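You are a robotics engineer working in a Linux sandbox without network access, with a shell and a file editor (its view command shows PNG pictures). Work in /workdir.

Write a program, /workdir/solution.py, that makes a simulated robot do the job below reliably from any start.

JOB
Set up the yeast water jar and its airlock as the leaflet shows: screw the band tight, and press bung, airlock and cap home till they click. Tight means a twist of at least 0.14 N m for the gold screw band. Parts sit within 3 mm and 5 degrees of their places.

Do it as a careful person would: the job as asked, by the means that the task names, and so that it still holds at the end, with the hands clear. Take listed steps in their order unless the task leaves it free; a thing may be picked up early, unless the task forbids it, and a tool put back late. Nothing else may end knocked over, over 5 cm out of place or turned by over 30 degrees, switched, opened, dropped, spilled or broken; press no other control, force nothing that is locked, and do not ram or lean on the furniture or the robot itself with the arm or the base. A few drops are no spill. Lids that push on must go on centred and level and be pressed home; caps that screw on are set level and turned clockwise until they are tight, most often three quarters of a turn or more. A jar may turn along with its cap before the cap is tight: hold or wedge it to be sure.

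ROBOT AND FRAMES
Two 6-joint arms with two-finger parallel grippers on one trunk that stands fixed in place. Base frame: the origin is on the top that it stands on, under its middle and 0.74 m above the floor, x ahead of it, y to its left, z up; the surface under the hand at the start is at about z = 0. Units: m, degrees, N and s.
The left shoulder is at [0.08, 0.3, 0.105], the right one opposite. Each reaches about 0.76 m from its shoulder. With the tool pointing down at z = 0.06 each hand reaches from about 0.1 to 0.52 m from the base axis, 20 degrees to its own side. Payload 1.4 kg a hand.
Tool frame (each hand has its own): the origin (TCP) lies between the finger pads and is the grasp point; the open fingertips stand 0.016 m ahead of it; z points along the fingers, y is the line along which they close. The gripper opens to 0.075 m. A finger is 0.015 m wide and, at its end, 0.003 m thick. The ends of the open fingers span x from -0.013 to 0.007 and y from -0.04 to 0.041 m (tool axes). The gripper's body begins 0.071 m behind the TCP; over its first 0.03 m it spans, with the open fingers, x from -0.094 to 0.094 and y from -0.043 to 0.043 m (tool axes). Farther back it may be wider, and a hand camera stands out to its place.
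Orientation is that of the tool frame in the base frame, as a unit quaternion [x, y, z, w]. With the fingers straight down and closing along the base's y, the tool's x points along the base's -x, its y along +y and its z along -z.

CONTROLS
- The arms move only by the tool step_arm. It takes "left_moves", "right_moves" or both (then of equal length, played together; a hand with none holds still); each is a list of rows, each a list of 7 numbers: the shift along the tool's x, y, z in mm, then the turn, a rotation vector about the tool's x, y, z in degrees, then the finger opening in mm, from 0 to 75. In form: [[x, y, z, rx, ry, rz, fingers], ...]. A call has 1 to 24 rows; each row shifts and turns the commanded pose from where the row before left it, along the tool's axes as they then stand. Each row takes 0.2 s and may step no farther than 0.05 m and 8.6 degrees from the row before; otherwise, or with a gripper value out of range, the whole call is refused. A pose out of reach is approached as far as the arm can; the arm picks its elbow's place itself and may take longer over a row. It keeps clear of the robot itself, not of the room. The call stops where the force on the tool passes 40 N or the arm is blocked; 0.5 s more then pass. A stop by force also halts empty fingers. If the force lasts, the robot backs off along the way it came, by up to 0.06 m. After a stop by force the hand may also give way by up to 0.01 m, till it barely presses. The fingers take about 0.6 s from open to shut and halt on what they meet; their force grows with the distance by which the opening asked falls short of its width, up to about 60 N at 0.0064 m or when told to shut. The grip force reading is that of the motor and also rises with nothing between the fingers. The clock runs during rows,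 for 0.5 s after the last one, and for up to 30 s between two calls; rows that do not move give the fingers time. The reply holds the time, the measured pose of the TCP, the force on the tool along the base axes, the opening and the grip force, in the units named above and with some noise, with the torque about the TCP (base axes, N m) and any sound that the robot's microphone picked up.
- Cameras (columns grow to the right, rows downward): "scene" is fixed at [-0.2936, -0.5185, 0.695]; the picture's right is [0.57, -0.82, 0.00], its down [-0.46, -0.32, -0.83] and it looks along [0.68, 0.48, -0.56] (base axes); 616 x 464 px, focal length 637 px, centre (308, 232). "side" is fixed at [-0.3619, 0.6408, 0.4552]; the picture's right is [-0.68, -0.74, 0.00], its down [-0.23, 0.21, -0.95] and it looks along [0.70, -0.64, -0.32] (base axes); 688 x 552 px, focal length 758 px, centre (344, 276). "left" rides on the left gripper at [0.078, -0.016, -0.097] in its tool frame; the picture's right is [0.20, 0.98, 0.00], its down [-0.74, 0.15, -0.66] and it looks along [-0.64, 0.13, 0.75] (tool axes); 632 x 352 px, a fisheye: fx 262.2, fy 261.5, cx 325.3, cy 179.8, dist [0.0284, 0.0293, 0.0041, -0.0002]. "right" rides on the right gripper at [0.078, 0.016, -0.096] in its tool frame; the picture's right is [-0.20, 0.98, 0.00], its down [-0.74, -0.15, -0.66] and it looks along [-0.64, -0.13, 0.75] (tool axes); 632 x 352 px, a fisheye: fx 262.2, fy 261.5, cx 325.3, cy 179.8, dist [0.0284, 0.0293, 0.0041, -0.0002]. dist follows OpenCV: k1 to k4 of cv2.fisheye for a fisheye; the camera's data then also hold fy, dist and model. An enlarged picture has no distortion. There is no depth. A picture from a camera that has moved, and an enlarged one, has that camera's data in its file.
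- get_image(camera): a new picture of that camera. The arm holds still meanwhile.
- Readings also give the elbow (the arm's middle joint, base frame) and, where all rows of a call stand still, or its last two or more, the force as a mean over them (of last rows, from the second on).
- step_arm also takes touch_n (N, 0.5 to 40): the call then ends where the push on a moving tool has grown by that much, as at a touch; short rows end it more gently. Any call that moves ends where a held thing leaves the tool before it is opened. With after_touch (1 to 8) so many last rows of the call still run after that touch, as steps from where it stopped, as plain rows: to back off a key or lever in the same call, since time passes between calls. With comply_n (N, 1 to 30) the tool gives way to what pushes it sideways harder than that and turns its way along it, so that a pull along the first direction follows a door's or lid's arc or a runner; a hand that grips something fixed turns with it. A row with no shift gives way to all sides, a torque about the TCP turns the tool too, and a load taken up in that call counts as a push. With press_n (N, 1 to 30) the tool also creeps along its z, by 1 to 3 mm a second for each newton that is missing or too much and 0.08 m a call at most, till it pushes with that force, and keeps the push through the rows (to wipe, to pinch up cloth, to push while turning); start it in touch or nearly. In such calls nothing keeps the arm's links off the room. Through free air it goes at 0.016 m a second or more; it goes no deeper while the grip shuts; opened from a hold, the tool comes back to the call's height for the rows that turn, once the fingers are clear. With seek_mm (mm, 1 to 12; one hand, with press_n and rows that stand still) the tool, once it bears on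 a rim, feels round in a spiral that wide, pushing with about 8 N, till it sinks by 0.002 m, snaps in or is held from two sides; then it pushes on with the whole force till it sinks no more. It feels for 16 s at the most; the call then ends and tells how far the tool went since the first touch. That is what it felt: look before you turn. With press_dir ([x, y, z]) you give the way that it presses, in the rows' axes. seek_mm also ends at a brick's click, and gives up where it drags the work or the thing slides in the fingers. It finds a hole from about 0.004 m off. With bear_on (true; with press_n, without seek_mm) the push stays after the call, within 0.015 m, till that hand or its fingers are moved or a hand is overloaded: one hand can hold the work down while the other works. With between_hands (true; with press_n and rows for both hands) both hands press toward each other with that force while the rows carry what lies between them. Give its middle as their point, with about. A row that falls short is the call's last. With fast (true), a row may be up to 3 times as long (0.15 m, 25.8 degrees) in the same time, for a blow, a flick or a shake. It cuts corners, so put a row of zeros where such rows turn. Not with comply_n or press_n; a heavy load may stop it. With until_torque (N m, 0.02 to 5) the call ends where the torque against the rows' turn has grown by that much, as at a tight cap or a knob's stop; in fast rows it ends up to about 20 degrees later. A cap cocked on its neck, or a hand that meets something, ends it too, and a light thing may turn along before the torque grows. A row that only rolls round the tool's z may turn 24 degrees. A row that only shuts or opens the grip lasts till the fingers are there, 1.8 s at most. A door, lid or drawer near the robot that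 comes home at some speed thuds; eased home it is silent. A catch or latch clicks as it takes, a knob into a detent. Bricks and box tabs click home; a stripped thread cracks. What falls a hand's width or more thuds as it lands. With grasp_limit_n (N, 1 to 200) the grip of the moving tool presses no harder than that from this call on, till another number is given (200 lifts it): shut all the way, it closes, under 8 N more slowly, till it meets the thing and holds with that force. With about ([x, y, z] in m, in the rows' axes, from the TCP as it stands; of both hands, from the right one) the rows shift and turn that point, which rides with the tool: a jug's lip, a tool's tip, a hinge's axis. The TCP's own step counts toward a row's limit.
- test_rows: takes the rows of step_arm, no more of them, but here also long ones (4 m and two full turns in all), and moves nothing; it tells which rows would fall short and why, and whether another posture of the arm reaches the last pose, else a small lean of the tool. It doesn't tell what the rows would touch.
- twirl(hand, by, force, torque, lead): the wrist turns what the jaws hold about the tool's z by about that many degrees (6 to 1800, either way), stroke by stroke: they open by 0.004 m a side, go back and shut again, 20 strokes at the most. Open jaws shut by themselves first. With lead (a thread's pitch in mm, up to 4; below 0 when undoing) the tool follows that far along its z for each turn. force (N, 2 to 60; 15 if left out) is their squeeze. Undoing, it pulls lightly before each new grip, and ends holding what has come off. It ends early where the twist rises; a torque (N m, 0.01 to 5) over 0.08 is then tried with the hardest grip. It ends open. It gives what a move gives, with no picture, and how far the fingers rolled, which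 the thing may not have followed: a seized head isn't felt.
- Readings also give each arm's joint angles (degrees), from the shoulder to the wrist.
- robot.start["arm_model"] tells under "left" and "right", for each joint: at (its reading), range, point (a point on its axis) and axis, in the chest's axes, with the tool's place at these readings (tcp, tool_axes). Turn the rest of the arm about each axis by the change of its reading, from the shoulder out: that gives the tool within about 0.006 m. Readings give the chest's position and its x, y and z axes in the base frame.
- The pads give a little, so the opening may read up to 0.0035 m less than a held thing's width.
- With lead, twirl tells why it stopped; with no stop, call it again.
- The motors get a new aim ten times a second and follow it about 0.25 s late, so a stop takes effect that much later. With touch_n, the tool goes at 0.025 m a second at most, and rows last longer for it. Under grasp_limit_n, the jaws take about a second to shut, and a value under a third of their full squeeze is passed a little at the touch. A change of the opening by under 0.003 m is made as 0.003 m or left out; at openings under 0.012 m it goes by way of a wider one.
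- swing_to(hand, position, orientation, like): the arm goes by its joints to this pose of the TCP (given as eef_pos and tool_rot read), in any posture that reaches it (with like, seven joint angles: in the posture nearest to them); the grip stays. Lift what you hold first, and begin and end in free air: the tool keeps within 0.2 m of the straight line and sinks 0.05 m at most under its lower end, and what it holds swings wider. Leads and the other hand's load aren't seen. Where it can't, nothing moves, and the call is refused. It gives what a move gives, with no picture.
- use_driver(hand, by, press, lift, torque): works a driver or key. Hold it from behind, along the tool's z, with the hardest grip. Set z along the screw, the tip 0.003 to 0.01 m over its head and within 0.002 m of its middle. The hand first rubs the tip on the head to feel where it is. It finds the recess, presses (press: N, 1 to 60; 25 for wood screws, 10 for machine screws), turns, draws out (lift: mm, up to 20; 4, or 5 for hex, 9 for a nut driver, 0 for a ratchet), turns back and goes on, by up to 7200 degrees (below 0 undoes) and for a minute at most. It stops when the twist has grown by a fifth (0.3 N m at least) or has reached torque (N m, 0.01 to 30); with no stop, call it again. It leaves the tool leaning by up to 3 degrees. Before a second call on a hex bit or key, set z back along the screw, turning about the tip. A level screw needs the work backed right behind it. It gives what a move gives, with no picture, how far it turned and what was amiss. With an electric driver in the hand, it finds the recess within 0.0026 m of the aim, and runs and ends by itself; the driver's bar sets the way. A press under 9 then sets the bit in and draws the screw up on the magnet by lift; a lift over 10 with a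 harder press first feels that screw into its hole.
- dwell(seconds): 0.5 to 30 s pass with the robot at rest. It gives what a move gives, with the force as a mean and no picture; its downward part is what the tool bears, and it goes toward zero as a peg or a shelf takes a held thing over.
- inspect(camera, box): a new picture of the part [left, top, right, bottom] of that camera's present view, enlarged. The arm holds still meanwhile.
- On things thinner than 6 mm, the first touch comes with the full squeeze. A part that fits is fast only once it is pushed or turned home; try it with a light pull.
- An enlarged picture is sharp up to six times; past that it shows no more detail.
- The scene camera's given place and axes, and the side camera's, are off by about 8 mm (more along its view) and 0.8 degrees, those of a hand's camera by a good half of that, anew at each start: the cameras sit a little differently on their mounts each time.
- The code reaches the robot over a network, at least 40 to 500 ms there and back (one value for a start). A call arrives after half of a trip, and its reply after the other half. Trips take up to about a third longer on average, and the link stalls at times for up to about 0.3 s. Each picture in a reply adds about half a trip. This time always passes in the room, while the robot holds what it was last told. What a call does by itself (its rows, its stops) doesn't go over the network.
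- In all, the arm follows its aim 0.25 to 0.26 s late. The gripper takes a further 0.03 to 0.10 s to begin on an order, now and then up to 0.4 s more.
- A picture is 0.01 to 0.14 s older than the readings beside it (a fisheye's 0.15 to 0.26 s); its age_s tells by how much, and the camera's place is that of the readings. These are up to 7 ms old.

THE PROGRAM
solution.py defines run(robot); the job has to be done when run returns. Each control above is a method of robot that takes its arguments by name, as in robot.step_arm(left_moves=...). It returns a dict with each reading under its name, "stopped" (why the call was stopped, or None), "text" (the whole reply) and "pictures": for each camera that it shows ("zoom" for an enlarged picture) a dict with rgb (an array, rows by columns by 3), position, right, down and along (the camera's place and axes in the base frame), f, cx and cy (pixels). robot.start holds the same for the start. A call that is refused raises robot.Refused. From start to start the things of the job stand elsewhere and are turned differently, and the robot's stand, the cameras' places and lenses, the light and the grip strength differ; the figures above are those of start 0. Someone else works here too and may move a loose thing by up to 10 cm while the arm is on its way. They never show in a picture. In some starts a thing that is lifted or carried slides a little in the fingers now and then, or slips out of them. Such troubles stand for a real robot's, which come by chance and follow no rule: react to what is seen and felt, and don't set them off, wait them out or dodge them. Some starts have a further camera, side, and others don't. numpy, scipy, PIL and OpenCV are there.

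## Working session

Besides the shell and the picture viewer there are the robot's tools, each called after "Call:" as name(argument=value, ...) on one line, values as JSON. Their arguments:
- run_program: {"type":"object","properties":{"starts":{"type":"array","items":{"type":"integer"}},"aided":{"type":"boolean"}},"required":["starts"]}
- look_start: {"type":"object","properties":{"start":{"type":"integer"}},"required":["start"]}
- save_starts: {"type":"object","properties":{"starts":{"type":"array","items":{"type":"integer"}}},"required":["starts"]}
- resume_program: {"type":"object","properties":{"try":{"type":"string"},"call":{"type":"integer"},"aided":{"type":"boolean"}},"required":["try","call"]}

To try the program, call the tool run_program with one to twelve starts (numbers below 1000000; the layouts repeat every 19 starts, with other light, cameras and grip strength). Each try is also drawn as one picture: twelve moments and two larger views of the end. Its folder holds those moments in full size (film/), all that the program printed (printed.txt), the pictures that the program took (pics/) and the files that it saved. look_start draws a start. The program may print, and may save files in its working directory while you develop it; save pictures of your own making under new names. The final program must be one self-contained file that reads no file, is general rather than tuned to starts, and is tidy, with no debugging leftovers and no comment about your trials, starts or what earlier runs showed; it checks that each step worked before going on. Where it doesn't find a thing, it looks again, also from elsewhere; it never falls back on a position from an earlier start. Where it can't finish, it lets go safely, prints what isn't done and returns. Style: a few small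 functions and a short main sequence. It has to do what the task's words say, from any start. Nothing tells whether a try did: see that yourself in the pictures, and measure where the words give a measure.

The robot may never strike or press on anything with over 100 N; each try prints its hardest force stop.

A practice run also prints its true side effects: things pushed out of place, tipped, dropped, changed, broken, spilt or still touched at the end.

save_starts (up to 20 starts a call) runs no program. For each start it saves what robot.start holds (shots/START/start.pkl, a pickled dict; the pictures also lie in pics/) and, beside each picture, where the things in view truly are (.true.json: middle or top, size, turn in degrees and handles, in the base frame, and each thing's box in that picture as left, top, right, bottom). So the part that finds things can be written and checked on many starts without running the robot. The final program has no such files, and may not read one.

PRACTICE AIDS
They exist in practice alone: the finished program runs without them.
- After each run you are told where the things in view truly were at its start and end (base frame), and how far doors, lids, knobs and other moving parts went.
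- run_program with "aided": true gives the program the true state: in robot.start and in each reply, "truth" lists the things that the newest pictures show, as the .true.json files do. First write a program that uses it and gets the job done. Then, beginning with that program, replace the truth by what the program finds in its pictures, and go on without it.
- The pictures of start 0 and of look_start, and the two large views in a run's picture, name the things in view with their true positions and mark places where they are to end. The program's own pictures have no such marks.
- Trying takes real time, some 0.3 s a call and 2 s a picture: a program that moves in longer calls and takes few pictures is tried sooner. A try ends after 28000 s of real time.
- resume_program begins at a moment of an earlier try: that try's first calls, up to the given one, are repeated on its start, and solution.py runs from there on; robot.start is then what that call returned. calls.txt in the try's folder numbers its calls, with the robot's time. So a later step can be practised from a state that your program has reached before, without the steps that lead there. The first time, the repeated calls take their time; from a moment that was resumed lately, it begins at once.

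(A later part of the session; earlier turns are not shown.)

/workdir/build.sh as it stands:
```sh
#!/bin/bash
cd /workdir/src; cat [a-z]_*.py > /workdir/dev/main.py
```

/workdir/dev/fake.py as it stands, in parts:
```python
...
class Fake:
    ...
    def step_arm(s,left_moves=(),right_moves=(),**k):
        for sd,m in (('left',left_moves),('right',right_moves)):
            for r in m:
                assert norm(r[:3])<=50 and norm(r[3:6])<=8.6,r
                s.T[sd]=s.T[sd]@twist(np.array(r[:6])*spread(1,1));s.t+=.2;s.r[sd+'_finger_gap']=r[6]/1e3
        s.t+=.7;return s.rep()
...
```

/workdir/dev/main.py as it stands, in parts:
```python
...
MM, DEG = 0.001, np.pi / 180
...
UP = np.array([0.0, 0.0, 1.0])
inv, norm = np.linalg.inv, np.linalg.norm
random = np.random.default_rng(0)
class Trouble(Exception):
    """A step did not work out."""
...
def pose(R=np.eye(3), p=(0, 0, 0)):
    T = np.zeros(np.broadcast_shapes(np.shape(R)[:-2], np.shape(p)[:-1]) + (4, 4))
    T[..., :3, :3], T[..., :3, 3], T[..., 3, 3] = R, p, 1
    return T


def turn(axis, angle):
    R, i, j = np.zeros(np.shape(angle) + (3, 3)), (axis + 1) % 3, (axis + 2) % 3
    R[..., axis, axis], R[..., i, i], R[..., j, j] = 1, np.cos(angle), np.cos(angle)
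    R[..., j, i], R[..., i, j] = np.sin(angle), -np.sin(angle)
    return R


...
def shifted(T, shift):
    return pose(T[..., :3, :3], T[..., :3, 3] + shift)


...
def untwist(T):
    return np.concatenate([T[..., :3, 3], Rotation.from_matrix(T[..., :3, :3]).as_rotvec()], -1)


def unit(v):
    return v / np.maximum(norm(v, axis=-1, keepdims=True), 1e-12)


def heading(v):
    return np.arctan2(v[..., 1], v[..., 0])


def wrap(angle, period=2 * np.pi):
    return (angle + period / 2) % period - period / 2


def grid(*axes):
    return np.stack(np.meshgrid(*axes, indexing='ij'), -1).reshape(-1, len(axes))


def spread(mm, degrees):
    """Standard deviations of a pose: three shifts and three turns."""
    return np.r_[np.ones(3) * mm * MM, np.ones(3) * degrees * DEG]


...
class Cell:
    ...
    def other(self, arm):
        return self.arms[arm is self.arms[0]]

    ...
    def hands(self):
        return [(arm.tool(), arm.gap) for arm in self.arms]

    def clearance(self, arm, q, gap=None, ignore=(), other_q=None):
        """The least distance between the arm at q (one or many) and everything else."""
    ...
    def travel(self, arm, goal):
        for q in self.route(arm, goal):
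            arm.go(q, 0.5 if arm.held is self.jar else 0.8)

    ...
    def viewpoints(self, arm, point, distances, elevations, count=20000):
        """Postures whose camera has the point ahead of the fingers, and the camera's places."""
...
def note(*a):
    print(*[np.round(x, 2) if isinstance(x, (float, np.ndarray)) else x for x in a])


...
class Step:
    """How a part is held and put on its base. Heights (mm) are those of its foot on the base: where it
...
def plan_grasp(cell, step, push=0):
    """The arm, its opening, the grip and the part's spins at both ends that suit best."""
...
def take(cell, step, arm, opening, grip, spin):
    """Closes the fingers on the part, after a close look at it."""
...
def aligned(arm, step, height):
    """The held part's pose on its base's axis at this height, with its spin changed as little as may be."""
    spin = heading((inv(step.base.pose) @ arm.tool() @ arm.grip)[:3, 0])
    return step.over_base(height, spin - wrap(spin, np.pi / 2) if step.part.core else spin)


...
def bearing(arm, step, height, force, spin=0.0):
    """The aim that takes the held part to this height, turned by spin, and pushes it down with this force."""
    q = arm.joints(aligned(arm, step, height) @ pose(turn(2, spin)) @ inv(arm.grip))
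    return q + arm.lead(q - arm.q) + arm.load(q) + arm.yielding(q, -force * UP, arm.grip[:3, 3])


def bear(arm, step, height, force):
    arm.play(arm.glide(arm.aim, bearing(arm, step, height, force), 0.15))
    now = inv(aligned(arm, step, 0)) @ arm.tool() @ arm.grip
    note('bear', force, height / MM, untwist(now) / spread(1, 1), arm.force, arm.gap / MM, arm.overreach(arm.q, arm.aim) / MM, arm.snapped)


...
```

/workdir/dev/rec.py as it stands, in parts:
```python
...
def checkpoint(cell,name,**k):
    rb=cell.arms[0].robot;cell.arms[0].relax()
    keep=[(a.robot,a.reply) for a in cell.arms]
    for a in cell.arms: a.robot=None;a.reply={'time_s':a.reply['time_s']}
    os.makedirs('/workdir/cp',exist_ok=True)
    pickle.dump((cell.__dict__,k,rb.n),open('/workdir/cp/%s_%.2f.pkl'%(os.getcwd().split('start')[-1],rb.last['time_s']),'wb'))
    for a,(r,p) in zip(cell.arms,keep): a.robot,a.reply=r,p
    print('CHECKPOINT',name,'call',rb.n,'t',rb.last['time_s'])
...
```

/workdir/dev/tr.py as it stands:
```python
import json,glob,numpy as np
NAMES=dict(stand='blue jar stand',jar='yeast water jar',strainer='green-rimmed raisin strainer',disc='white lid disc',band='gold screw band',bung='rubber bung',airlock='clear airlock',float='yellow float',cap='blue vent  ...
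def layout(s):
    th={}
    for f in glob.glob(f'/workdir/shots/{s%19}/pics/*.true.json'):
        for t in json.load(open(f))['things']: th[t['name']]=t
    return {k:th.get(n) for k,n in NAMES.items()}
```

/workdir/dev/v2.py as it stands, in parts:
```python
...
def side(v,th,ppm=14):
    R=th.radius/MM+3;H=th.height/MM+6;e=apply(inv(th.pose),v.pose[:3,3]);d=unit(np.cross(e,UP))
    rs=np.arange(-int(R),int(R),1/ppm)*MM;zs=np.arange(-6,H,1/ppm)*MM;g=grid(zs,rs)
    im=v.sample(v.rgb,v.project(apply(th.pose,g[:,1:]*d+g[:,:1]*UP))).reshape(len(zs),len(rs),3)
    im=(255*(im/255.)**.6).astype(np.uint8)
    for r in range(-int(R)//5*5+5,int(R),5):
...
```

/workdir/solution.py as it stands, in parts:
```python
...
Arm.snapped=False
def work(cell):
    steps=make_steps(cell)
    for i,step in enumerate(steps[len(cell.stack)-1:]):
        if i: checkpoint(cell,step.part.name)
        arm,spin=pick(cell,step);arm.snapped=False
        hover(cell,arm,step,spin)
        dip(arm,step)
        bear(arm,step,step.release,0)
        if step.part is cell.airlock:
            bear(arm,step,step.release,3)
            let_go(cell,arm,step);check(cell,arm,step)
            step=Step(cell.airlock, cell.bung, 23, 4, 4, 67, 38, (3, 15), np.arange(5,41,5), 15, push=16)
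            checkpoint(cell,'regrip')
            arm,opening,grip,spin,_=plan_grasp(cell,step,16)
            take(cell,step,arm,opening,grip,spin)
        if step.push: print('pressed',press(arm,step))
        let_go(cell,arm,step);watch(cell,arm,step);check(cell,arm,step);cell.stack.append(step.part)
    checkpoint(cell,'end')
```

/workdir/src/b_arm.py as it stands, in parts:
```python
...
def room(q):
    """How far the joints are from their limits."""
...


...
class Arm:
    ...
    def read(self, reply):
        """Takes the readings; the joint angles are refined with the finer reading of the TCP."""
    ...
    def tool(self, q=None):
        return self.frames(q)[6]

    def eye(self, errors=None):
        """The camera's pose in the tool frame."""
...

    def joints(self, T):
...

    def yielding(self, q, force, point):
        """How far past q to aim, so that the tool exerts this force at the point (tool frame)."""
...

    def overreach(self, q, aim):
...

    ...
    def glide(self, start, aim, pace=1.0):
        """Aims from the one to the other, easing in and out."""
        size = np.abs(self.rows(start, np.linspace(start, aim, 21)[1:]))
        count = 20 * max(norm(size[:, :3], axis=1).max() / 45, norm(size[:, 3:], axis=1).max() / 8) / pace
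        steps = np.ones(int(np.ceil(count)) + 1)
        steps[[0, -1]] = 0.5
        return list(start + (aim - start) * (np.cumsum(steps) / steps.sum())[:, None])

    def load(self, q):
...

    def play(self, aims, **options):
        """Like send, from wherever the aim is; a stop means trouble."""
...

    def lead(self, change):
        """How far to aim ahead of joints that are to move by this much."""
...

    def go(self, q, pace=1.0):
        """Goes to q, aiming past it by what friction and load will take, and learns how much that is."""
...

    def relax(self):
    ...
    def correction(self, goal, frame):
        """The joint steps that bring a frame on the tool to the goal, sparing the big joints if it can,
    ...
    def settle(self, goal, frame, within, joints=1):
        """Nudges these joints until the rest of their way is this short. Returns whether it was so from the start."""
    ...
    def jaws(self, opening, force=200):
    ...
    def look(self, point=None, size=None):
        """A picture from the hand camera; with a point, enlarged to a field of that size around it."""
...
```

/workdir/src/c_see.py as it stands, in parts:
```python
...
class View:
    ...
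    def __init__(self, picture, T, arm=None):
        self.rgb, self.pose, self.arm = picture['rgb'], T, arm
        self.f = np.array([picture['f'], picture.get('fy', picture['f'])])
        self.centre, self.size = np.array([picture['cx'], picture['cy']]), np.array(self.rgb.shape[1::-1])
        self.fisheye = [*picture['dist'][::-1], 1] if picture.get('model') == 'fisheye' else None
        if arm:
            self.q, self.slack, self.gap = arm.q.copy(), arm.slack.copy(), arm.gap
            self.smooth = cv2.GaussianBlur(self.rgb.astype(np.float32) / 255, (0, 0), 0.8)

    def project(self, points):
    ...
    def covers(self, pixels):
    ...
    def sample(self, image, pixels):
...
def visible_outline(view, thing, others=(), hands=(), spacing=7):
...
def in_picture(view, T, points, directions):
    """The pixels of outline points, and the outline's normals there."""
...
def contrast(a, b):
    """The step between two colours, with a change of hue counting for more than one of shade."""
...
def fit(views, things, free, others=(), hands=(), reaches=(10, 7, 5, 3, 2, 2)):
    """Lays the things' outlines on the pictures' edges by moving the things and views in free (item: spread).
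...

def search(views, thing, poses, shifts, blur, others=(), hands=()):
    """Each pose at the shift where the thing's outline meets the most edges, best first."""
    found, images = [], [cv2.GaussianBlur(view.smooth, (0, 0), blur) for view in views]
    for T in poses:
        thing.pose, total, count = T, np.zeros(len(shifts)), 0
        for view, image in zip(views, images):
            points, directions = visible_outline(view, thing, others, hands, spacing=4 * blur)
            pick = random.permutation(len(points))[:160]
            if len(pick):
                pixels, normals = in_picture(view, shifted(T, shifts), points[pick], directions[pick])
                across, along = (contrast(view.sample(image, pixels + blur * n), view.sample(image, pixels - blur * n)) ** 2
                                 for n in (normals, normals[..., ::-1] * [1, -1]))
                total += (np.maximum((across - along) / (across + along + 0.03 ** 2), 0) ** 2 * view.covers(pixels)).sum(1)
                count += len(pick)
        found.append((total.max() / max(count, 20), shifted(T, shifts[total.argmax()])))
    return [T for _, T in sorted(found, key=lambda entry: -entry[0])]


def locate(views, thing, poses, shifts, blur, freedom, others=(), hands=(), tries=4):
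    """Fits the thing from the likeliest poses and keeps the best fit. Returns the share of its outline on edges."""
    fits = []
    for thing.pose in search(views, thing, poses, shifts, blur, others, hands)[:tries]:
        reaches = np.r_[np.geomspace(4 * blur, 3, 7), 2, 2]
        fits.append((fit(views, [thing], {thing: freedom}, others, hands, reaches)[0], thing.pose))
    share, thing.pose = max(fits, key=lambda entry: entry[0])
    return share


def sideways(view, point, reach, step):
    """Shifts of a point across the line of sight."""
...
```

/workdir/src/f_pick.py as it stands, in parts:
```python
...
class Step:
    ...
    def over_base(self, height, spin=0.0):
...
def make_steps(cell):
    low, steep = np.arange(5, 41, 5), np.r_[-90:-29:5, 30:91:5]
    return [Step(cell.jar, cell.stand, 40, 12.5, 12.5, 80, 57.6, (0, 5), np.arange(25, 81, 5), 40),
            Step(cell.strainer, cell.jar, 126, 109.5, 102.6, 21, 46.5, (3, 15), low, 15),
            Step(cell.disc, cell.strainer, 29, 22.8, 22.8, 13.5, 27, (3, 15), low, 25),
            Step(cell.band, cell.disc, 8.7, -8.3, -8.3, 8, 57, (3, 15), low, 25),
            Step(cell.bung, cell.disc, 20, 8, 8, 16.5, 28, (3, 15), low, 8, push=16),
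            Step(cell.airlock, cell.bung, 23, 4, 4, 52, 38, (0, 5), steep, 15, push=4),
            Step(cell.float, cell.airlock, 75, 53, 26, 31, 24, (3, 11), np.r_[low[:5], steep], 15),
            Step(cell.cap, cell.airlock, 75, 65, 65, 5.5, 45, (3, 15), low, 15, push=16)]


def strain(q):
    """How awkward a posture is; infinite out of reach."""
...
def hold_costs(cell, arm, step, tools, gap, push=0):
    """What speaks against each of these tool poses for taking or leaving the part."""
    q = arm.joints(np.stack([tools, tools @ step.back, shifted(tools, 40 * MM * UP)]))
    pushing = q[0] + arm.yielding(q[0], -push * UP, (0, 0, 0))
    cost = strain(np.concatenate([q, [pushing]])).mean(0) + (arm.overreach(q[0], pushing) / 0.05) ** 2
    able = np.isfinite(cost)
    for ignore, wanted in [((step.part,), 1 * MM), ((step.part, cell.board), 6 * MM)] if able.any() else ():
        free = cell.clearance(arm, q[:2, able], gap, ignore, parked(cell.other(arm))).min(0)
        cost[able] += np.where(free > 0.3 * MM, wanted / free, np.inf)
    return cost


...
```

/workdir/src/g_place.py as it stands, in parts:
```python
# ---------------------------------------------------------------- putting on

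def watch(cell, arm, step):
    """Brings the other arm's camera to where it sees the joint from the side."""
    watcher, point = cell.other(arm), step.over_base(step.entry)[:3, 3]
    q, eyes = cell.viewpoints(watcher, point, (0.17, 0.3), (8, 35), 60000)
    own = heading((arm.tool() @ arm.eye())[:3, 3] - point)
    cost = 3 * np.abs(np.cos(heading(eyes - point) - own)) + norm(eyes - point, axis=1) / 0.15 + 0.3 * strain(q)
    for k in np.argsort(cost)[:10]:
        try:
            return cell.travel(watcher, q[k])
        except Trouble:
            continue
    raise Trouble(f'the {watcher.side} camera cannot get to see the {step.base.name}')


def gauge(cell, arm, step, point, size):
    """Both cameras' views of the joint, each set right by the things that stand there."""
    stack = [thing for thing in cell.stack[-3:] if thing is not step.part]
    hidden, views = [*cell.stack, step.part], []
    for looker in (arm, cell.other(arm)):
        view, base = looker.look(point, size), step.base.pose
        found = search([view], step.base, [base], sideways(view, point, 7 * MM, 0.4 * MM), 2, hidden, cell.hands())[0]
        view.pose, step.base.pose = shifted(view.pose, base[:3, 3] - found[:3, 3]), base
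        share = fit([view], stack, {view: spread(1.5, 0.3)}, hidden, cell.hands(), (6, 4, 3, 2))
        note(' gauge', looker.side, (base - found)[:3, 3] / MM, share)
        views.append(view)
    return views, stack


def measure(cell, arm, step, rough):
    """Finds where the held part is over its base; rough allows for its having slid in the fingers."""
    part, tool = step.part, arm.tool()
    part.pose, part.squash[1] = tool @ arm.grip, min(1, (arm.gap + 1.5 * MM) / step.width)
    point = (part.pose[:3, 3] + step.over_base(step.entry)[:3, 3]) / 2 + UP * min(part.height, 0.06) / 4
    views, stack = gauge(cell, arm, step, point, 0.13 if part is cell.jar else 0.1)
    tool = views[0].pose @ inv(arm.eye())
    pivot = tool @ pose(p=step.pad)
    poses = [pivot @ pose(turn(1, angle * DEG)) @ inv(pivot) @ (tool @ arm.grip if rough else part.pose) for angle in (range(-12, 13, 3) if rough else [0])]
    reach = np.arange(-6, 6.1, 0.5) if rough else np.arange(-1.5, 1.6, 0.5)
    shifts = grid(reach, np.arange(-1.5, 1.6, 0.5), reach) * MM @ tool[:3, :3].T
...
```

```bash
cd /workdir; head -62 runs/021_start57/printed.txt | cut -c1-200
```

```text
restore /workdir/cp/57_804.00.pkl 804.0
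plan airlock 5.14 left 54.0 70.0
pregrasp 0.43 [-1.62  0.25  4.04 -0.19 -0.18  0.02] [-71.71  41.56  59.22  63.48 -17.22  96.42]
  -> show00
gripped 36.7 [ 1.2   0.57 -1.96 -0.67 -0.38  0.03]
lifted 36.7 [-0.3 -0.4 -1.9] [ 0.02 -1.6  -2.18  1.61  0.04  0.09]
 gauge left [-0.14 -0.15 -0.2 ] [0.38 0.64 0.36]
 gauge right [-1.48  1.03 -0.99] [0.56 0.63 0.41]
 measure [0.45 0.69 0.66 0.47] [-4.06 -0.9   0.53  0.14  0.27 -0.3 ] on base [-5.46 -0.29 36.75  0.16  0.93 -0.38]
  -> show01
 gauge left [-0.12 -0.16 -1.  ] [0.54 0.53 0.35]
 gauge right [-1.76  1.32 -0.59] [0.25 0.75 0.46]
 measure [0.42 0.64 0.61 0.49] [-0.55  0.25 -0.17  0.57 -0.14  0.03] on base [ 0.91  0.48 23.32  0.23  0.12 -0.52]
  -> show02
 gauge left [-0.38 -0.47 -1.  ] [0.77 0.73 0.41]
 gauge right [-1.77  1.32 -0.59] [0.65 0.72 0.43]
 measure [0.44 0.8  0.71 0.44] [ 0.1  -0.12 -0.55 -0.6  -0.05  0.04] on base [ 0.35  0.02 22.22 -0.62  0.31 -0.38]
  -> show03
dip [ 0.35  0.05 22.22] 23.0 [-1.2  0.6  0.9]
bear 0 4.0 [-0.19  0.93  5.48 -0.28 -0.26 -0.  ] [ 1.4 -0.6  1.5] 36.7 1.58 False
bear 3 4.0 [-0.11  0.04  4.26 -0.24 -0.27 -0.  ] [-1.8  1.7  3.6] 36.7 30.0 False
 gauge left [-0.16 -0.13 -1.  ] [0.15 0.72 0.44]
 gauge right [-0.79  0.61 -0.2 ] [0.71 0.3  0.42]
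check airlock [0.41 0.69 0.54 0.4 ] [-0.17 -0.25  1.29 -0.67 -0.57  0.02]
  -> show04
CHECKPOINT regrip call 516 t 918.3
plan airlock 5.62 left 54.0 35.0
pregrasp 0.48 [ 0.62  0.5  -0.85  0.02  0.34 -0.13] [-43.62   3.91  65.8   74.88  -1.17  -2.36]
  -> show05
gripped 36.1 [ 0.01 -0.57  0.37  0.37  0.12 -0.23]
bear 3 4.0 [ 0.09  0.09  4.1  -0.47 -0.   -0.  ] [-0.6  0.4  1.7] 36.1 14.41 False
bear 6 4.0 [-0.42  0.89  3.59 -0.21  0.11  0.  ] [ 0.2 -0.8  5.7] 35.9 25.85 False
bear 9 4.0 [-1.06  0.57  2.8  -0.11  0.32  0.  ] [-0.5  1.1  7.6] 35.9 36.41 False
bear 12 4.0 [-1.53  0.62  2.13 -0.04  0.44  0.  ] [-0.7  0.3  9.9] 35.9 46.33 False
bear 15 4.0 [-2.74  0.6   1.28  0.    0.75 -0.  ] [-0.1 -1.  12.6] 35.9 55.6 False
bear 18 4.0 [-3.36  0.64  0.73  0.02  0.93 -0.  ] [-1.2 -0.2 14.6] 35.9 64.46 False
bear 21 4.0 [-3.65  0.57 -0.75  0.04  1.23 -0.  ] [-0.9  1.3 18.1] 35.9 73.91 True
pressed True
 gauge left [-0.39  0.53 -0.77] [0.46 0.62 0.38]
 gauge right [-1.15  0.8  -0.6 ] [0.27 0.7  0.31]
check airlock [0.37 0.6  0.67 0.41] [ 0.02  0.05  0.45 -0.02 -0.21  0.  ]
  -> show06
CHECKPOINT float call 551 t 981.6
plan float 4.16 left 40.0 45.0
pregrasp 0.76 [-3.47 -1.13  0.77 -0.04  0.05 -5.96] [-68.37  17.23 100.81  15.31  -0.28  -1.29]
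  -> show07
gripped 23.8 [ 1.8  -0.06  1.13  0.56  0.09 -0.15]
lifted 23.8 [ 0.   1.7 -2.1] [-0.02 -1.81 -1.1   1.21  0.06  0.15]
 gauge left [ 0.09 -0.79  1.3 ] [0.   0.08 0.44]
 gauge right [-2.09  0.81 -1.32] [0.1  0.16 0.5 ]
 measure [0.78 0.   0.16 0.46] [ 0.63 -1.29  0.98  1.21 -0.05 -0.09] on base [ 3.77 -2.43 90.8   1.15 -0.06  0.04]
  -> show08
 gauge left [-0.08 -0.68  0.94] [0.17 0.21 0.47]
 gauge right [-2.67  0.64 -2.44] [0.83 0.54 0.43]
 measure [0.7  0.68 0.41 0.45] [ 0.22  0.13 -0.72 -0.37 -0.12  0.4 ] on base [-0.14 -0.33 76.3  -0.51  0.42  0.61]
  -> show09
 gauge left [-1.14  0.57 -3.58] [0.07 0.22 0.4 ]
 gauge right [-2.68  0.64 -2.44] [0.72 0.54 0.44]
 measure [0.48 0.49 0.39 0.42] [-0.56  0.29 -1.02 -0.24  0.59  0.18] on base [-0.82  0.15 75.04 -0.39  1.17  0.61]
  -> show10
 gauge left [-0.75 -1.18  0.19] [0.05 0.2  0.46]
 gauge right [-2.62  0.74 -2.05] [0.73 0.49 0.41]
```

View /workdir/runs/021_start57/show20.png

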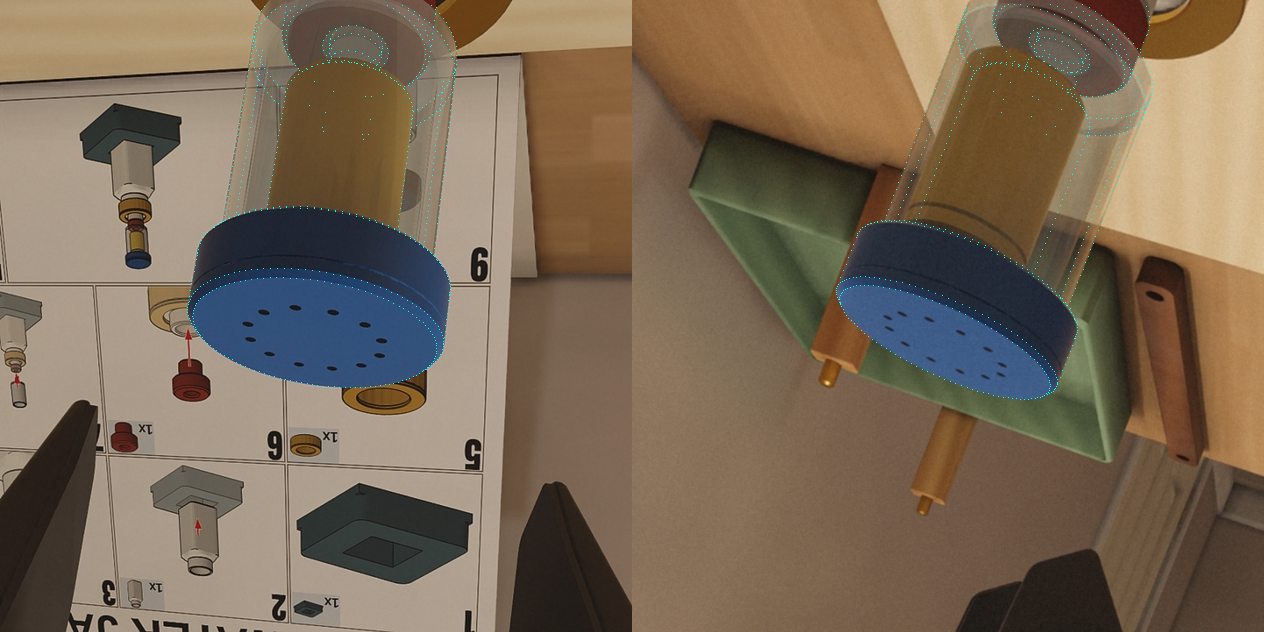

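```bash
cd /workdir; cp solution.py dev/exp_work.py; python3 - <<'E'
s=open('/workdir/solution.py').read()
i=s.index('def work(cell)')
s=s[:i]+'''def work(cell):
    step=Step(cell.airlock, cell.bung, 23, 4, 4, 67, 38, (3, 15), np.arange(5,41,5), 15, push=16)
    arm,opening,grip,spin,_=plan_grasp(cell,step,16)
    take(cell,step,arm,opening,grip,spin)
    bear(arm,step,step.seat,3);arm.jaws(0,40)
    try:
      for F in (8,14,18,20,22,24,26,28,30,32,34,36,38):
        bear(arm,step,step.seat,F);print('   lag',(arm.aim-arm.q)/DEG,norm(untwist(inv(arm.tool())@arm.tool(arm.aim))[3:])/DEG,arm.aim/DEG)
    except Trouble as e: print(e,arm.reply['text'][-300:])
    arm.relax()
    bear(arm,step,step.seat,3);bear(arm,step,step.seat,14)
    for n in (20,26,30):
        d=inv(arm.tool(arm.aim))[:3,:3]@unit((arm.tool(bearing(arm,step,step.seat,20))-arm.tool(bearing(arm,step,step.seat,14)))[:3,3])
        r=arm.robot.step_arm(left_moves=[[0]*7]*16,press_n=n,press_dir=d.tolist());arm.read(r)
        print(n,arm.force,arm.torque,untwist(inv(aligned(arm, step, 0)) @ arm.tool() @ arm.grip)/spread(1,1),[l for l in r['text'].split('\\n') if not l.startswith(('left', 'right', 'chest', 'time'))])
'''
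open('/workdir/solution.py','w').write(s)
E
```

```text
(no output)
```

Call:
resume_program(try="021_start57", call=516, aided=true)

```text
start 57: the program crashed; ended at 975 s after 34 calls; force stops 0; side effects: yj lock is still touched; picture: runs/022_start57/film.png
truly, at the start (base frame, m): blue jar stand middle [0.335, 0.037, 0.032], turned 177.0 degrees; yeast water jar middle [0.444, 0.188, 0.075], turned 178.0 degrees; green-rimmed raisin strainer middle [0.225, 0.233, 0.027], turned -21.0 degrees; white lid disc middle [0.31, 0.33, 0.022], turned -90.0 degrees; yellow float middle [0.25, -0.186, 0.03], turned -43.0 degrees; gold screw band middle [0.385, 0.278, 0.022], turned -8.0 degrees; rubber bung middle [0.212, 0.076, 0.024], turned -100.0 degrees; clear airlock middle [0.344, -0.156, 0.031], turned 12.0 degrees; blue vent cap middle [0.344, -0.229, 0.018], turned -39.0 degrees; airlock rest middle [0.41, -0.095, 0.023], turned -90.0 degrees; airlock board middle [0.37, 0.07, 0.006], turned -90.0 degrees; airlock leaflet middle [0.645, -0.17, 0.133], turned -90.0 degrees; napkin middle [0.548, -0.566, 0.026], its own corners [[0.475, -0.494, 0.001], [0.531, -0.618, 0.001], [0.5, -0.659, 0.01], [0.69, -0.5, 0.003]], 23% lying open; dark trug handle middle [0.425, 0.69, 0.008], turned -90.0 degrees; trug middle [0.593, 0.667, 0.065], turned -93.0 degrees
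truly, at the end (base frame, m): blue jar stand middle [0.335, 0.037, 0.032], turned 176.0 degrees; yeast water jar middle [0.336, 0.037, 0.087], turned 175.0 degrees; green-rimmed raisin strainer middle [0.335, 0.037, 0.14], turned -84.0 degrees; white lid disc middle [0.336, 0.037, 0.159], turned -146.0 degrees; yellow float middle [0.25, -0.186, 0.03], turned -43.0 degrees; gold screw band middle [0.336, 0.037, 0.151], turned 169.0 degrees; rubber bung middle [0.336, 0.037, 0.168], turned -83.0 degrees; clear airlock middle [0.335, 0.036, 0.197], turned 124.0 degrees; blue vent cap middle [0.344, -0.229, 0.018], turned -39.0 degrees; airlock board middle [0.37, 0.07, 0.006], turned -90.0 degrees; airlock rest middle [0.41, -0.095, 0.023], turned -90.0 degrees; napkin middle [0.548, -0.566, 0.026], its own corners [[0.475, -0.494, 0.001], [0.531, -0.618, 0.001], [0.5, -0.659, 0.01], [0.69, -0.5, 0.003]], 23% lying open; airlock leaflet middle [0.645, -0.17, 0.133], turned -90.0 degrees
  -0.33  -2.25]
bear 28 4.0 [-6.   -0.03 -6.16 -0.02  2.36  0.  ] [ 0.  -0.5 19.1] 35.9 89.17 True
   lag [-0.13  5.23  4.97 13.94  0.24  0.03] 24.034824821292105 [-44.35  11.53  80.26  79.74  -0.25  -2.27]
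bear 30 4.0 [-6.37  0.   -6.98 -0.    2.56  0.  ] [ 0.6  0.1 20.7] 35.9 95.77 True
   lag [-0.3   5.66  5.45 15.01  0.28  0.03] 26.014045667041938 [-44.44  12.07  80.74  80.9   -0.21  -2.28]
bear 32 4.0 [-6.64  0.02 -7.4   0.    2.63 -0.  ] [ 0.1  0.3 23.3] 35.9 102.31 True
   lag [-0.14  6.2   5.84 16.18  0.34  0.01] 28.096378075688666 [-44.36  12.58  81.21  82.07  -0.15  -2.29]
bear 34 4.0 [-7.4  -0.28 -7.75  0.01  2.78 -0.  ] [ 0.2  0.3 25.8] 35.9 108.43 True
   lag [-0.12  6.69  6.3  17.22  0.38  0.  ] 30.064437449373397 [-44.45  13.07  81.69  83.23  -0.1   -2.3 ]
bear 36 4.0 [-7.47 -0.48 -8.03 -0.03  2.83  0.  ] [ 0.9 -0.5 28. ] 35.9 114.9 True
   lag [-0.23  7.16  6.75 18.39  0.44  0.14] 32.16459727420588 [-44.42  13.59  82.17  84.39   0.04  -2.16]
bear 38 4.0 [-7.88 -0.46 -8.44 -0.02  2.93  0.  ] [-0.2 -0.1 29.4] 35.9 120.91 True
   lag [-0.01  7.68  7.18 19.51  0.6   0.22] 34.21413237956426 [-44.29  14.12  82.65  85.55   0.09  -2.08]
Traceback (most recent call last):
  File "solution.py", line 14, in run
    try: work(cell)
         ~~~~^^^^^^
  File "solution.py", line 26, in work
    arm.relax()
    ~~~~~~~~~^^
  File "/workdir/dev/main.py", line 239, in relax
    self.play([self.q + self.load(self.q)])
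    ~~~~~~~~~^^^^^^^^^^^^^^^^^^^^^^^^^^^^^^
  File "/workdir/dev/main.py", line 222, in play
    stop = self.send(self.glide(self.aim, aims[0])[:-2] + list(aims), **options)
  File "/workdir/dev/rec.py", line 65, in send
    q0,a0=self.q.copy(),self.aim.copy();r=_send(self,aims,**k)
                                          ~~~~~^^^^^^^^^^^^^^^
  File "/workdir/dev/main.py", line 201, in send
    reply = self.robot.step_arm(**{f'{self.side}_moves': rows.tolist()}, **options)
  File "/workdir/dev/rec.py", line 43, in f
    s.n+=1;o=getattr(s.r,k)(**a)
             ~~~~~~~~~~~~~~^^^^^
Refused: row 5 steps farther than a row can; nothing moved
```

```bash
cd /workdir; python3 - <<'E'
p='src/b_arm.py';s=open(p).read()
s=s.replace("""        steps = np.ones(int(np.ceil(count)) + 1)
""","""        steps = np.ones(int(np.ceil(count)) + 1 if count > 1 else 1)
""").replace("self.glide(self.aim, aims[0])[:-2]","self.glide(self.aim, aims[0])[:-1]")
open(p,'w').write(s)

p='src/c_see.py';s=open(p).read()
i=s.index('def search(');j=s.index('def locate(')
s=s[:i]+'''def edge_votes(view, thing, shifts, blur, others, hands):
    """How many points of the thing's outline meet an edge at each shift, and how many were tried."""
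    points, directions = visible_outline(view, thing, others, hands, spacing=4 * blur)
    pick = random.permutation(len(points))[:160]
    if not len(pick):
        return np.zeros(len(shifts)), 0
    if blur not in view.blurred:
        view.blurred[blur] = cv2.GaussianBlur(view.smooth, (0, 0), blur)
    pixels, normals = in_picture(view, shifted(thing.pose, shifts), points[pick], directions[pick])
    across, along = (contrast(*(view.sample(view.blurred[blur], pixels + side * blur * n) for side in (-1, 1))) ** 2
                     for n in (normals, normals[..., ::-1] * [1, -1]))
    return (np.maximum((across - along) / (across + along + 0.03 ** 2), 0) ** 2 * view.covers(pixels)).sum(1), len(pick)


def search(views, thing, poses, shifts, blur, others=(), hands=()):
    """Each pose at the shift where the thing's outline meets the most edges, best first."""
    found = []
    for thing.pose in poses:
        votes, count = map(sum, zip(*[edge_votes(view, thing, shifts, blur, others, hands) for view in views]))
        found.append((votes.max() / max(count, 20), shifted(thing.pose, shifts[votes.argmax()])))
    return [T for _, T in sorted(found, key=lambda entry: -entry[0])]


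'''+s[j:]
s=s.replace("""            self.smooth = cv2.GaussianBlur(self.rgb.astype(np.float32) / 255, (0, 0), 0.8)
""","""            self.smooth, self.blurred = cv2.GaussianBlur(self.rgb.astype(np.float32) / 255, (0, 0), 0.8), {}
""")
open(p,'w').write(s)

p='src/f_pick.py';s=open(p).read()
s=s.replace("(arm.overreach(q[0], pushing) / 0.05) ** 2","(arm.overreach(q[0], pushing) / 0.12) ** 2")
s=s.replace("8, push=16)","8, push=22)").replace("steep, 15, push=4)","steep, 15, push=26)").replace("low, 15, push=16)","low, 15, push=22)")
s=s.replace("Step(cell.float, cell.airlock, 75, 53, 26,","Step(cell.float, cell.airlock, 75, 53, 28,")
open(p,'w').write(s)

open('src/g_place.py','w').write('''# ---------------------------------------------------------------- putting on

def watch(cell, arm, step):
    """Brings the other arm's camera to where it sees the joint from the side."""
    watcher, point = cell.other(arm), step.over_base(step.entry)[:3, 3]
    q, eyes = cell.viewpoints(watcher, point, (0.17, 0.3), (8, 35), 60000)
    own = heading((arm.tool() @ arm.eye())[:3, 3] - point)
    cost = 3 * np.abs(np.cos(heading(eyes - point) - own)) + norm(eyes - point, axis=1) / 0.15 + 0.3 * strain(q)
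    for k in np.argsort(cost)[:10]:
        try:
            return cell.travel(watcher, q[k])
        except Trouble:
            continue
    raise Trouble(f'the {watcher.side} camera cannot get to see the {step.base.name}')


def gauge(cell, arm, step):
    """Both cameras' views of the joint, each set right by the things that stand there."""
    below, above = min(step.entry, 75 * MM), min(step.part.height, 60 * MM)
    point, size = step.over_base(step.entry + (above - below) / 2)[:3, 3], 0.13 if below > 30 * MM else 0.1
    stack, hidden, views = cell.stack[-3:], [*cell.stack, step.part], []
    for looker in (arm, cell.other(arm)):
        view = looker.look(point, size)
        shifts = sideways(view, point, 7 * MM, 0.4 * MM)
        shift = shifts[sum(edge_votes(view, thing, shifts, 2, hidden, cell.hands())[0] for thing in stack).argmax()]
        view.pose = shifted(view.pose, -shift)
        share = fit([view], stack, {view: spread(1.5, 0.3)}, hidden, cell.hands(), (6, 4, 3, 2))
        note(' gauge', looker.side, -shift / MM, share)
        views.append(view)
    return views, stack


def measure(cell, arm, step, rough):
    """Finds where the held part is over its base; rough allows for its having slid in the fingers."""
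    part, tool = step.part, arm.tool()
    part.pose, part.squash[1] = tool @ arm.grip, min(1, (arm.gap + 1.5 * MM) / step.width)
    views, stack = gauge(cell, arm, step)
    tool = views[0].pose @ inv(arm.eye())
    pivot = tool @ pose(p=step.pad)
    poses = [pivot @ pose(turn(1, angle * DEG)) @ inv(pivot) @ (tool @ arm.grip if rough else part.pose) for angle in (range(-12, 13, 3) if rough else [0])]
    reach = np.arange(-6, 6.1, 0.5) if rough else np.arange(-1.5, 1.6, 0.5)
    shifts = grid(reach, np.arange(-1.5, 1.6, 0.5), reach) * MM @ tool[:3, :3].T
    locate(views, part, poses, shifts, 2, spread(3, 3), cell.stack, cell.hands(), 3)
    free = {part: spread(3, 3), **{view: spread(1, 0.2) for view in views}, **{thing: spread(0.2, 0.2) for thing in stack}}
    share = fit(views, [part, *stack], free, cell.stack, cell.hands(), (3, 2, 2))
    note(' measure', share, untwist(inv(arm.tool() @ arm.grip) @ part.pose) / spread(1, 1), 'on base', untwist(inv(step.base.pose) @ part.pose) / spread(1, 1))
    SHOW(views, [part, *stack], cell)
    arm.grip = inv(arm.tool()) @ part.pose


def aligned(arm, step, height):
    """The held part's pose on its base's axis at this height, with its spin changed as little as may be."""
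    spin = heading((inv(step.base.pose) @ arm.tool() @ arm.grip)[:3, 0])
    return step.over_base(height, spin - wrap(spin, np.pi / 2) if step.part.core else spin)


def foot_height(arm, step):
    return (inv(step.base.pose) @ arm.tool() @ arm.grip)[2, 3]


def centre(cell, arm, step, height, joints):
    """Nudges these joints and measures by turns until the part needs no more."""
    for count in range(4):
        if arm.settle(aligned(arm, step, height), arm.grip, 0.4 * MM, joints) and count:
            break
        measure(cell, arm, step, False)


def hover(cell, arm, step, spin):
    """Holds the part just over its base, so that a dip of the shoulder alone takes it in."""
    cell.travel(arm, arm.joints(step.over_base(step.entry + 25 * MM, spin) @ inv(arm.grip)))
    arm.go(arm.joints(step.over_base(step.entry + 15 * MM, spin) @ inv(arm.grip)), 0.3)
    watch(cell, arm, step)
    measure(cell, arm, step, True)
    arm.go(arm.joints(aligned(arm, step, step.entry + 5 * MM) @ inv(arm.grip)), 0.15)
    centre(cell, arm, step, step.entry, np.arange(6) != 1)


def dip(arm, step):
    swing = arm.correction(aligned(arm, step, step.entry - 5 * MM), arm.grip)[0][1]
    start = arm.q + arm.load(arm.q)
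    arm.play(start + (arm.trail[1, 1] + np.linspace(0, swing, 6))[:, None] * (np.arange(6) == 1))
    note('dip', (inv(step.base.pose) @ arm.tool() @ arm.grip)[:3, 3] / MM, step.entry / MM, arm.force)


def bearing(arm, step, goal, force):
    """The aim that takes the held part to the goal and pushes it down with this force."""
    q = arm.joints(goal @ inv(arm.grip))
    return q + arm.lead(q - arm.q) + arm.load(q) + arm.yielding(q, -force * UP, arm.grip[:3, 3])


def bear(arm, step, height, force):
    arm.play(arm.glide(arm.aim, bearing(arm, step, aligned(arm, step, height), force), 0.15))
    now = inv(aligned(arm, step, 0)) @ arm.tool() @ arm.grip
    note('bear', force, height / MM, untwist(now) / spread(1, 1), arm.force, arm.gap / MM, arm.overreach(arm.q, arm.aim) / MM, arm.snapped)


def press(arm, step):
    """Pushes harder and harder until the part snaps in."""
    bear(arm, step, step.seat, 2)
    arm.jaws(0, 40)
    for force in np.arange(4, 40, 1.5):
        if arm.snapped or room(bearing(arm, step, aligned(arm, step, step.seat), force)) < 0:
            break
        bear(arm, step, step.seat, force)
    if not arm.snapped:
        raise Trouble(f'the {step.part.name} does not snap in')


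def arc(cell, arm, step, way):
    """The held part's poses, in small turns one way round from here, as far as the arm can follow."""
    poses = aligned(arm, step, foot_height(arm, step)) @ pose(turn(2, way * np.arange(0, 200, 4) * DEG))
    q = arm.joints(poses @ inv(arm.grip))
    able = (room(q) > 4 * DEG) & (cell.clearance(arm, q, 75 * MM, cell.stack) > 5 * MM)
    return poses[:max(np.argmin([*able, False]), 1)]


def screw(cell, arm, step):
    """Turns the held part clockwise, stroke by stroke, until the twist has risen enough."""
    twists = []
    while len(twists) < 300:
        for count, goal in enumerate(arc(cell, arm, step, -1)):
            arm.play([bearing(arm, step, shifted(goal, -count * 4 / 360 * PITCH * UP), 3)])
            twists.append(arm.torque[2])
            if len(twists) > 10 and twists[-1] > np.median(twists) + TIGHT:
                note('twists', len(twists), np.array(twists), foot_height(arm, step) / MM)
                return
        arm.relax()
        arm.jaws(75 * MM)
        back = arm.joints(arc(cell, arm, step, 1) @ inv(arm.grip))
        arm.play(back + arm.lead(np.gradient(back, axis=0) * 10))
        arm.settle(aligned(arm, step, goal_height), arm.grip, 0.9 * MM)
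        arm.jaws(0, step.squeeze)
    raise Trouble(f'the {step.part.name} does not get tight')


def let_go(cell, arm, step):
    arm.play(arm.glide(arm.aim, arm.q, 0.3))
    step.part.pose, step.part.squash[1], arm.held = arm.tool() @ arm.grip, 1, None
    arm.jaws(step.width + 16 * MM)
    arm.go(arm.joints(arm.tool() @ step.back), 0.3)


def check(cell, arm, step):
    """Where the part sits, against where it should."""
    part = step.part
    seat = part.pose = step.over_base(step.seat, heading((inv(step.base.pose) @ part.pose)[:3, 0]))
    views, stack = gauge(cell, arm, step)
    locate(views, part, [seat], grid(*[np.arange(-3, 3.1, 0.75)] * 2, np.arange(-3, 14, 0.5)) * MM, 2, spread(2, 2), cell.stack, cell.hands())
    free = {part: spread(2, 2), **{view: spread(1, 0.2) for view in views}, **{thing: spread(0.2, 0.2) for thing in stack}}
    share = fit(views, [part, *stack], free, cell.stack, cell.hands(), (3, 2, 2))
    note('check', part.name, share, untwist(inv(seat) @ part.pose) / spread(1, 1))
    SHOW(views, [part, *stack], cell)


def SHOW(*a):
    pass


''')
s=open('dev/exp_work.py').read()
i=s.index('def work(cell)')
s=s[:i]+'''def work(cell):
    steps=make_steps(cell)
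    for i,step in enumerate(steps[len(cell.stack)-1:]):
        if i: checkpoint(cell,step.part.name)
        arm,spin=pick(cell,step);arm.snapped=False
        hover(cell,arm,step,spin)
        dip(arm,step)
        bear(arm,step,step.release,0)
        if step.part is cell.float: centre(cell,arm,step,step.release,1)
        if step.push: press(arm,step)
        let_go(cell,arm,step);check(cell,arm,step);cell.stack.append(step.part)
    checkpoint(cell,'end')
'''
open('solution.py','w').write(s)
E
./build.sh
```

```text
(no output)
```

Call:
resume_program(try="020_start57", call=454, aided=true)

```text
start 57: the program ran to its end; ended at 1156 s after 203 calls; force stops 0; side effects: none; picture: runs/023_start57/film.png
truly, at the start (base frame, m): blue jar stand middle [0.335, 0.037, 0.032], turned 177.0 degrees; yeast water jar middle [0.444, 0.188, 0.075], turned 178.0 degrees; green-rimmed raisin strainer middle [0.225, 0.233, 0.027], turned -21.0 degrees; white lid disc middle [0.31, 0.33, 0.022], turned -90.0 degrees; yellow float middle [0.25, -0.186, 0.03], turned -43.0 degrees; gold screw band middle [0.385, 0.278, 0.022], turned -8.0 degrees; rubber bung middle [0.212, 0.076, 0.024], turned -100.0 degrees; clear airlock middle [0.344, -0.156, 0.031], turned 12.0 degrees; blue vent cap middle [0.344, -0.229, 0.018], turned -39.0 degrees; airlock rest middle [0.41, -0.095, 0.023], turned -90.0 degrees; airlock board middle [0.37, 0.07, 0.006], turned -90.0 degrees; airlock leaflet middle [0.645, -0.17, 0.133], turned -90.0 degrees; napkin middle [0.548, -0.566, 0.026], its own corners [[0.475, -0.494, 0.001], [0.531, -0.618, 0.001], [0.5, -0.659, 0.01], [0.69, -0.5, 0.003]], 23% lying open; dark trug handle middle [0.425, 0.69,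 0.008], turned -90.0 degrees; trug middle [0.593, 0.667, 0.065], turned -93.0 degrees
truly, at the end (base frame, m): blue jar stand middle [0.335, 0.037, 0.032], turned 176.0 degrees; yeast water jar middle [0.336, 0.037, 0.087], turned 175.0 degrees; green-rimmed raisin strainer middle [0.336, 0.037, 0.141], turned -88.0 degrees; white lid disc middle [0.337, 0.037, 0.159], turned -147.0 degrees; yellow float middle [0.337, 0.036, 0.206], turned -21.0 degrees; gold screw band middle [0.336, 0.037, 0.151], turned 169.0 degrees; rubber bung middle [0.337, 0.037, 0.168], turned -84.0 degrees; clear airlock middle [0.337, 0.037, 0.198], turned -69.0 degrees; blue vent cap middle [0.337, 0.037, 0.232], turned -21.0 degrees; airlock board middle [0.37, 0.07, 0.006], turned -90.0 degrees; airlock rest middle [0.41, -0.095, 0.023], turned -90.0 degrees
4] [0.75 0.54 0.44]
 gauge right [-2.29  1.32 -1.31] [0.69 0.45 0.48]
 measure [0.8  0.76 0.49 0.47] [-0.22  0.2  -0.12  0.02 -0.   -0.12] on base [ 3.26  1.02 64.96 -0.4   0.75  8.37]
  -> show10
dip [ 3.15  1.18 63.74] 75.0 [ 0.3 -0.3  0. ]
bear 0 53.0 [ 0.44  2.46 52.58  0.12  0.33 -0.  ] [ 1.4 -1.2  2.8] 23.7 3.33 False
 gauge left [-0.4   0.59 -1.67] [0.69 0.57 0.43]
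 gauge right [-2.51  1.68 -0.94] [0.68 0.37 0.49]
 measure [0.71 0.69 0.48 0.47] [-0.24 -0.29 -0.2   0.1  -0.03  0.08] on base [-0.08 -0.33 52.99 -0.47  0.15  8.66]
  -> show11
 gauge left [-0.63  0.3  -1.23] [0.77 0.51 0.44]
 gauge right [-2.51  1.68 -0.93] [0.68 0.47 0.41]
check float [0.69 0.72 0.48 0.41] [ 0.64  0.17 -1.6  -0.18 -0.75  0.03]
  -> show12
CHECKPOINT cap call 604 t 1060.9
plan cap 3.99 left 61.0 40.0
pregrasp 0.81 [-1.85 -2.23  0.16  0.    0.01  0.  ] [-60.44  39.43  69.24  29.09   2.12   1.74]
  -> show13
gripped 44.1 [ 0.63  0.4   2.16  0.76 -0.11 -0.2 ]
lifted 44.1 [-0.2  1.  -1.7] [-0.05 -1.44 -1.75  1.44  0.    0.01]
 gauge left [-0.73  0.35 -1.16] [0.47 0.46 0.86]
 gauge right [-1.92  1.13 -0.94] [0.39 0.41 0.74]
 measure [0.54 0.43 0.45 0.81] [-2.1  -0.42  0.18 -0.18  0.07 -0.04] on base [-0.57  1.7  88.14 -0.21  0.38 12.3 ]
  -> show14
 gauge left [-0.66  0.28 -1.22] [0.5  0.52 0.93]
 gauge right [-2.32  1.27 -1.31] [0.39 0.53 0.76]
 measure [0.67 0.47 0.53 0.82] [-0.16  0.27  0.09 -0.11 -0.25  0.03] on base [ 0.57  0.54 72.68 -0.64  0.53 12.14]
  -> show15
dip [ 0.63  0.56 72.51] 75.0 [-0.8  0.1 -0.7]
bear 0 65.0 [ 1.37  0.56 72.07 -0.37 -1.07 -0.  ] [ 0.1 -0.8  5.1] 44.1 3.85 False
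bear 2 65.0 [-0.6   1.5  65.   -0.11 -0.09 -0.  ] [0.9 0.1 4.1] 44.1 16.02 False
bear 4.0 65.0 [-0.36  1.4  64.95 -0.11 -0.03 -0.  ] [-2.   0.9  0.6] 43.9 18.63 False
bear 5.5 65.0 [-0.59  1.17 64.52 -0.04  0.1   0.  ] [-1.4  1.2  4. ] 43.9 26.77 False
bear 7.0 65.0 [-0.63  1.17 64.49 -0.04  0.12  0.  ] [0.2 0.2 4.6] 43.9 33.25 False
bear 8.5 65.0 [-0.94  0.9  64.11 -0.05  0.24  0.  ] [-0.8  0.8  5.6] 43.9 40.14 False
bear 10.0 65.0 [-1.02  0.77 63.9   0.03  0.27 -0.  ] [ 0.2 -0.3  7.9] 43.9 46.39 False
bear 11.5 65.0 [-1.49  0.76 63.24  0.02  0.45 -0.  ] [-0.1  0.6  7.4] 43.9 52.19 False
bear 13.0 65.0 [-1.68  0.71 62.1   0.    0.71 -0.  ] [ 0.   0.  11.1] 43.9 56.72 True
 gauge left [-1.65 -0.42 -1.51] [0.47 0.6  0.96]
 gauge right [-2.11  0.9  -1.69] [0.44 0.59 0.65]
check cap [0.76 0.53 0.58 0.68] [-0.09  0.21 -0.2  -0.26 -0.14  0.07]
  -> show16
CHECKPOINT end call 657 t 1155.3
```

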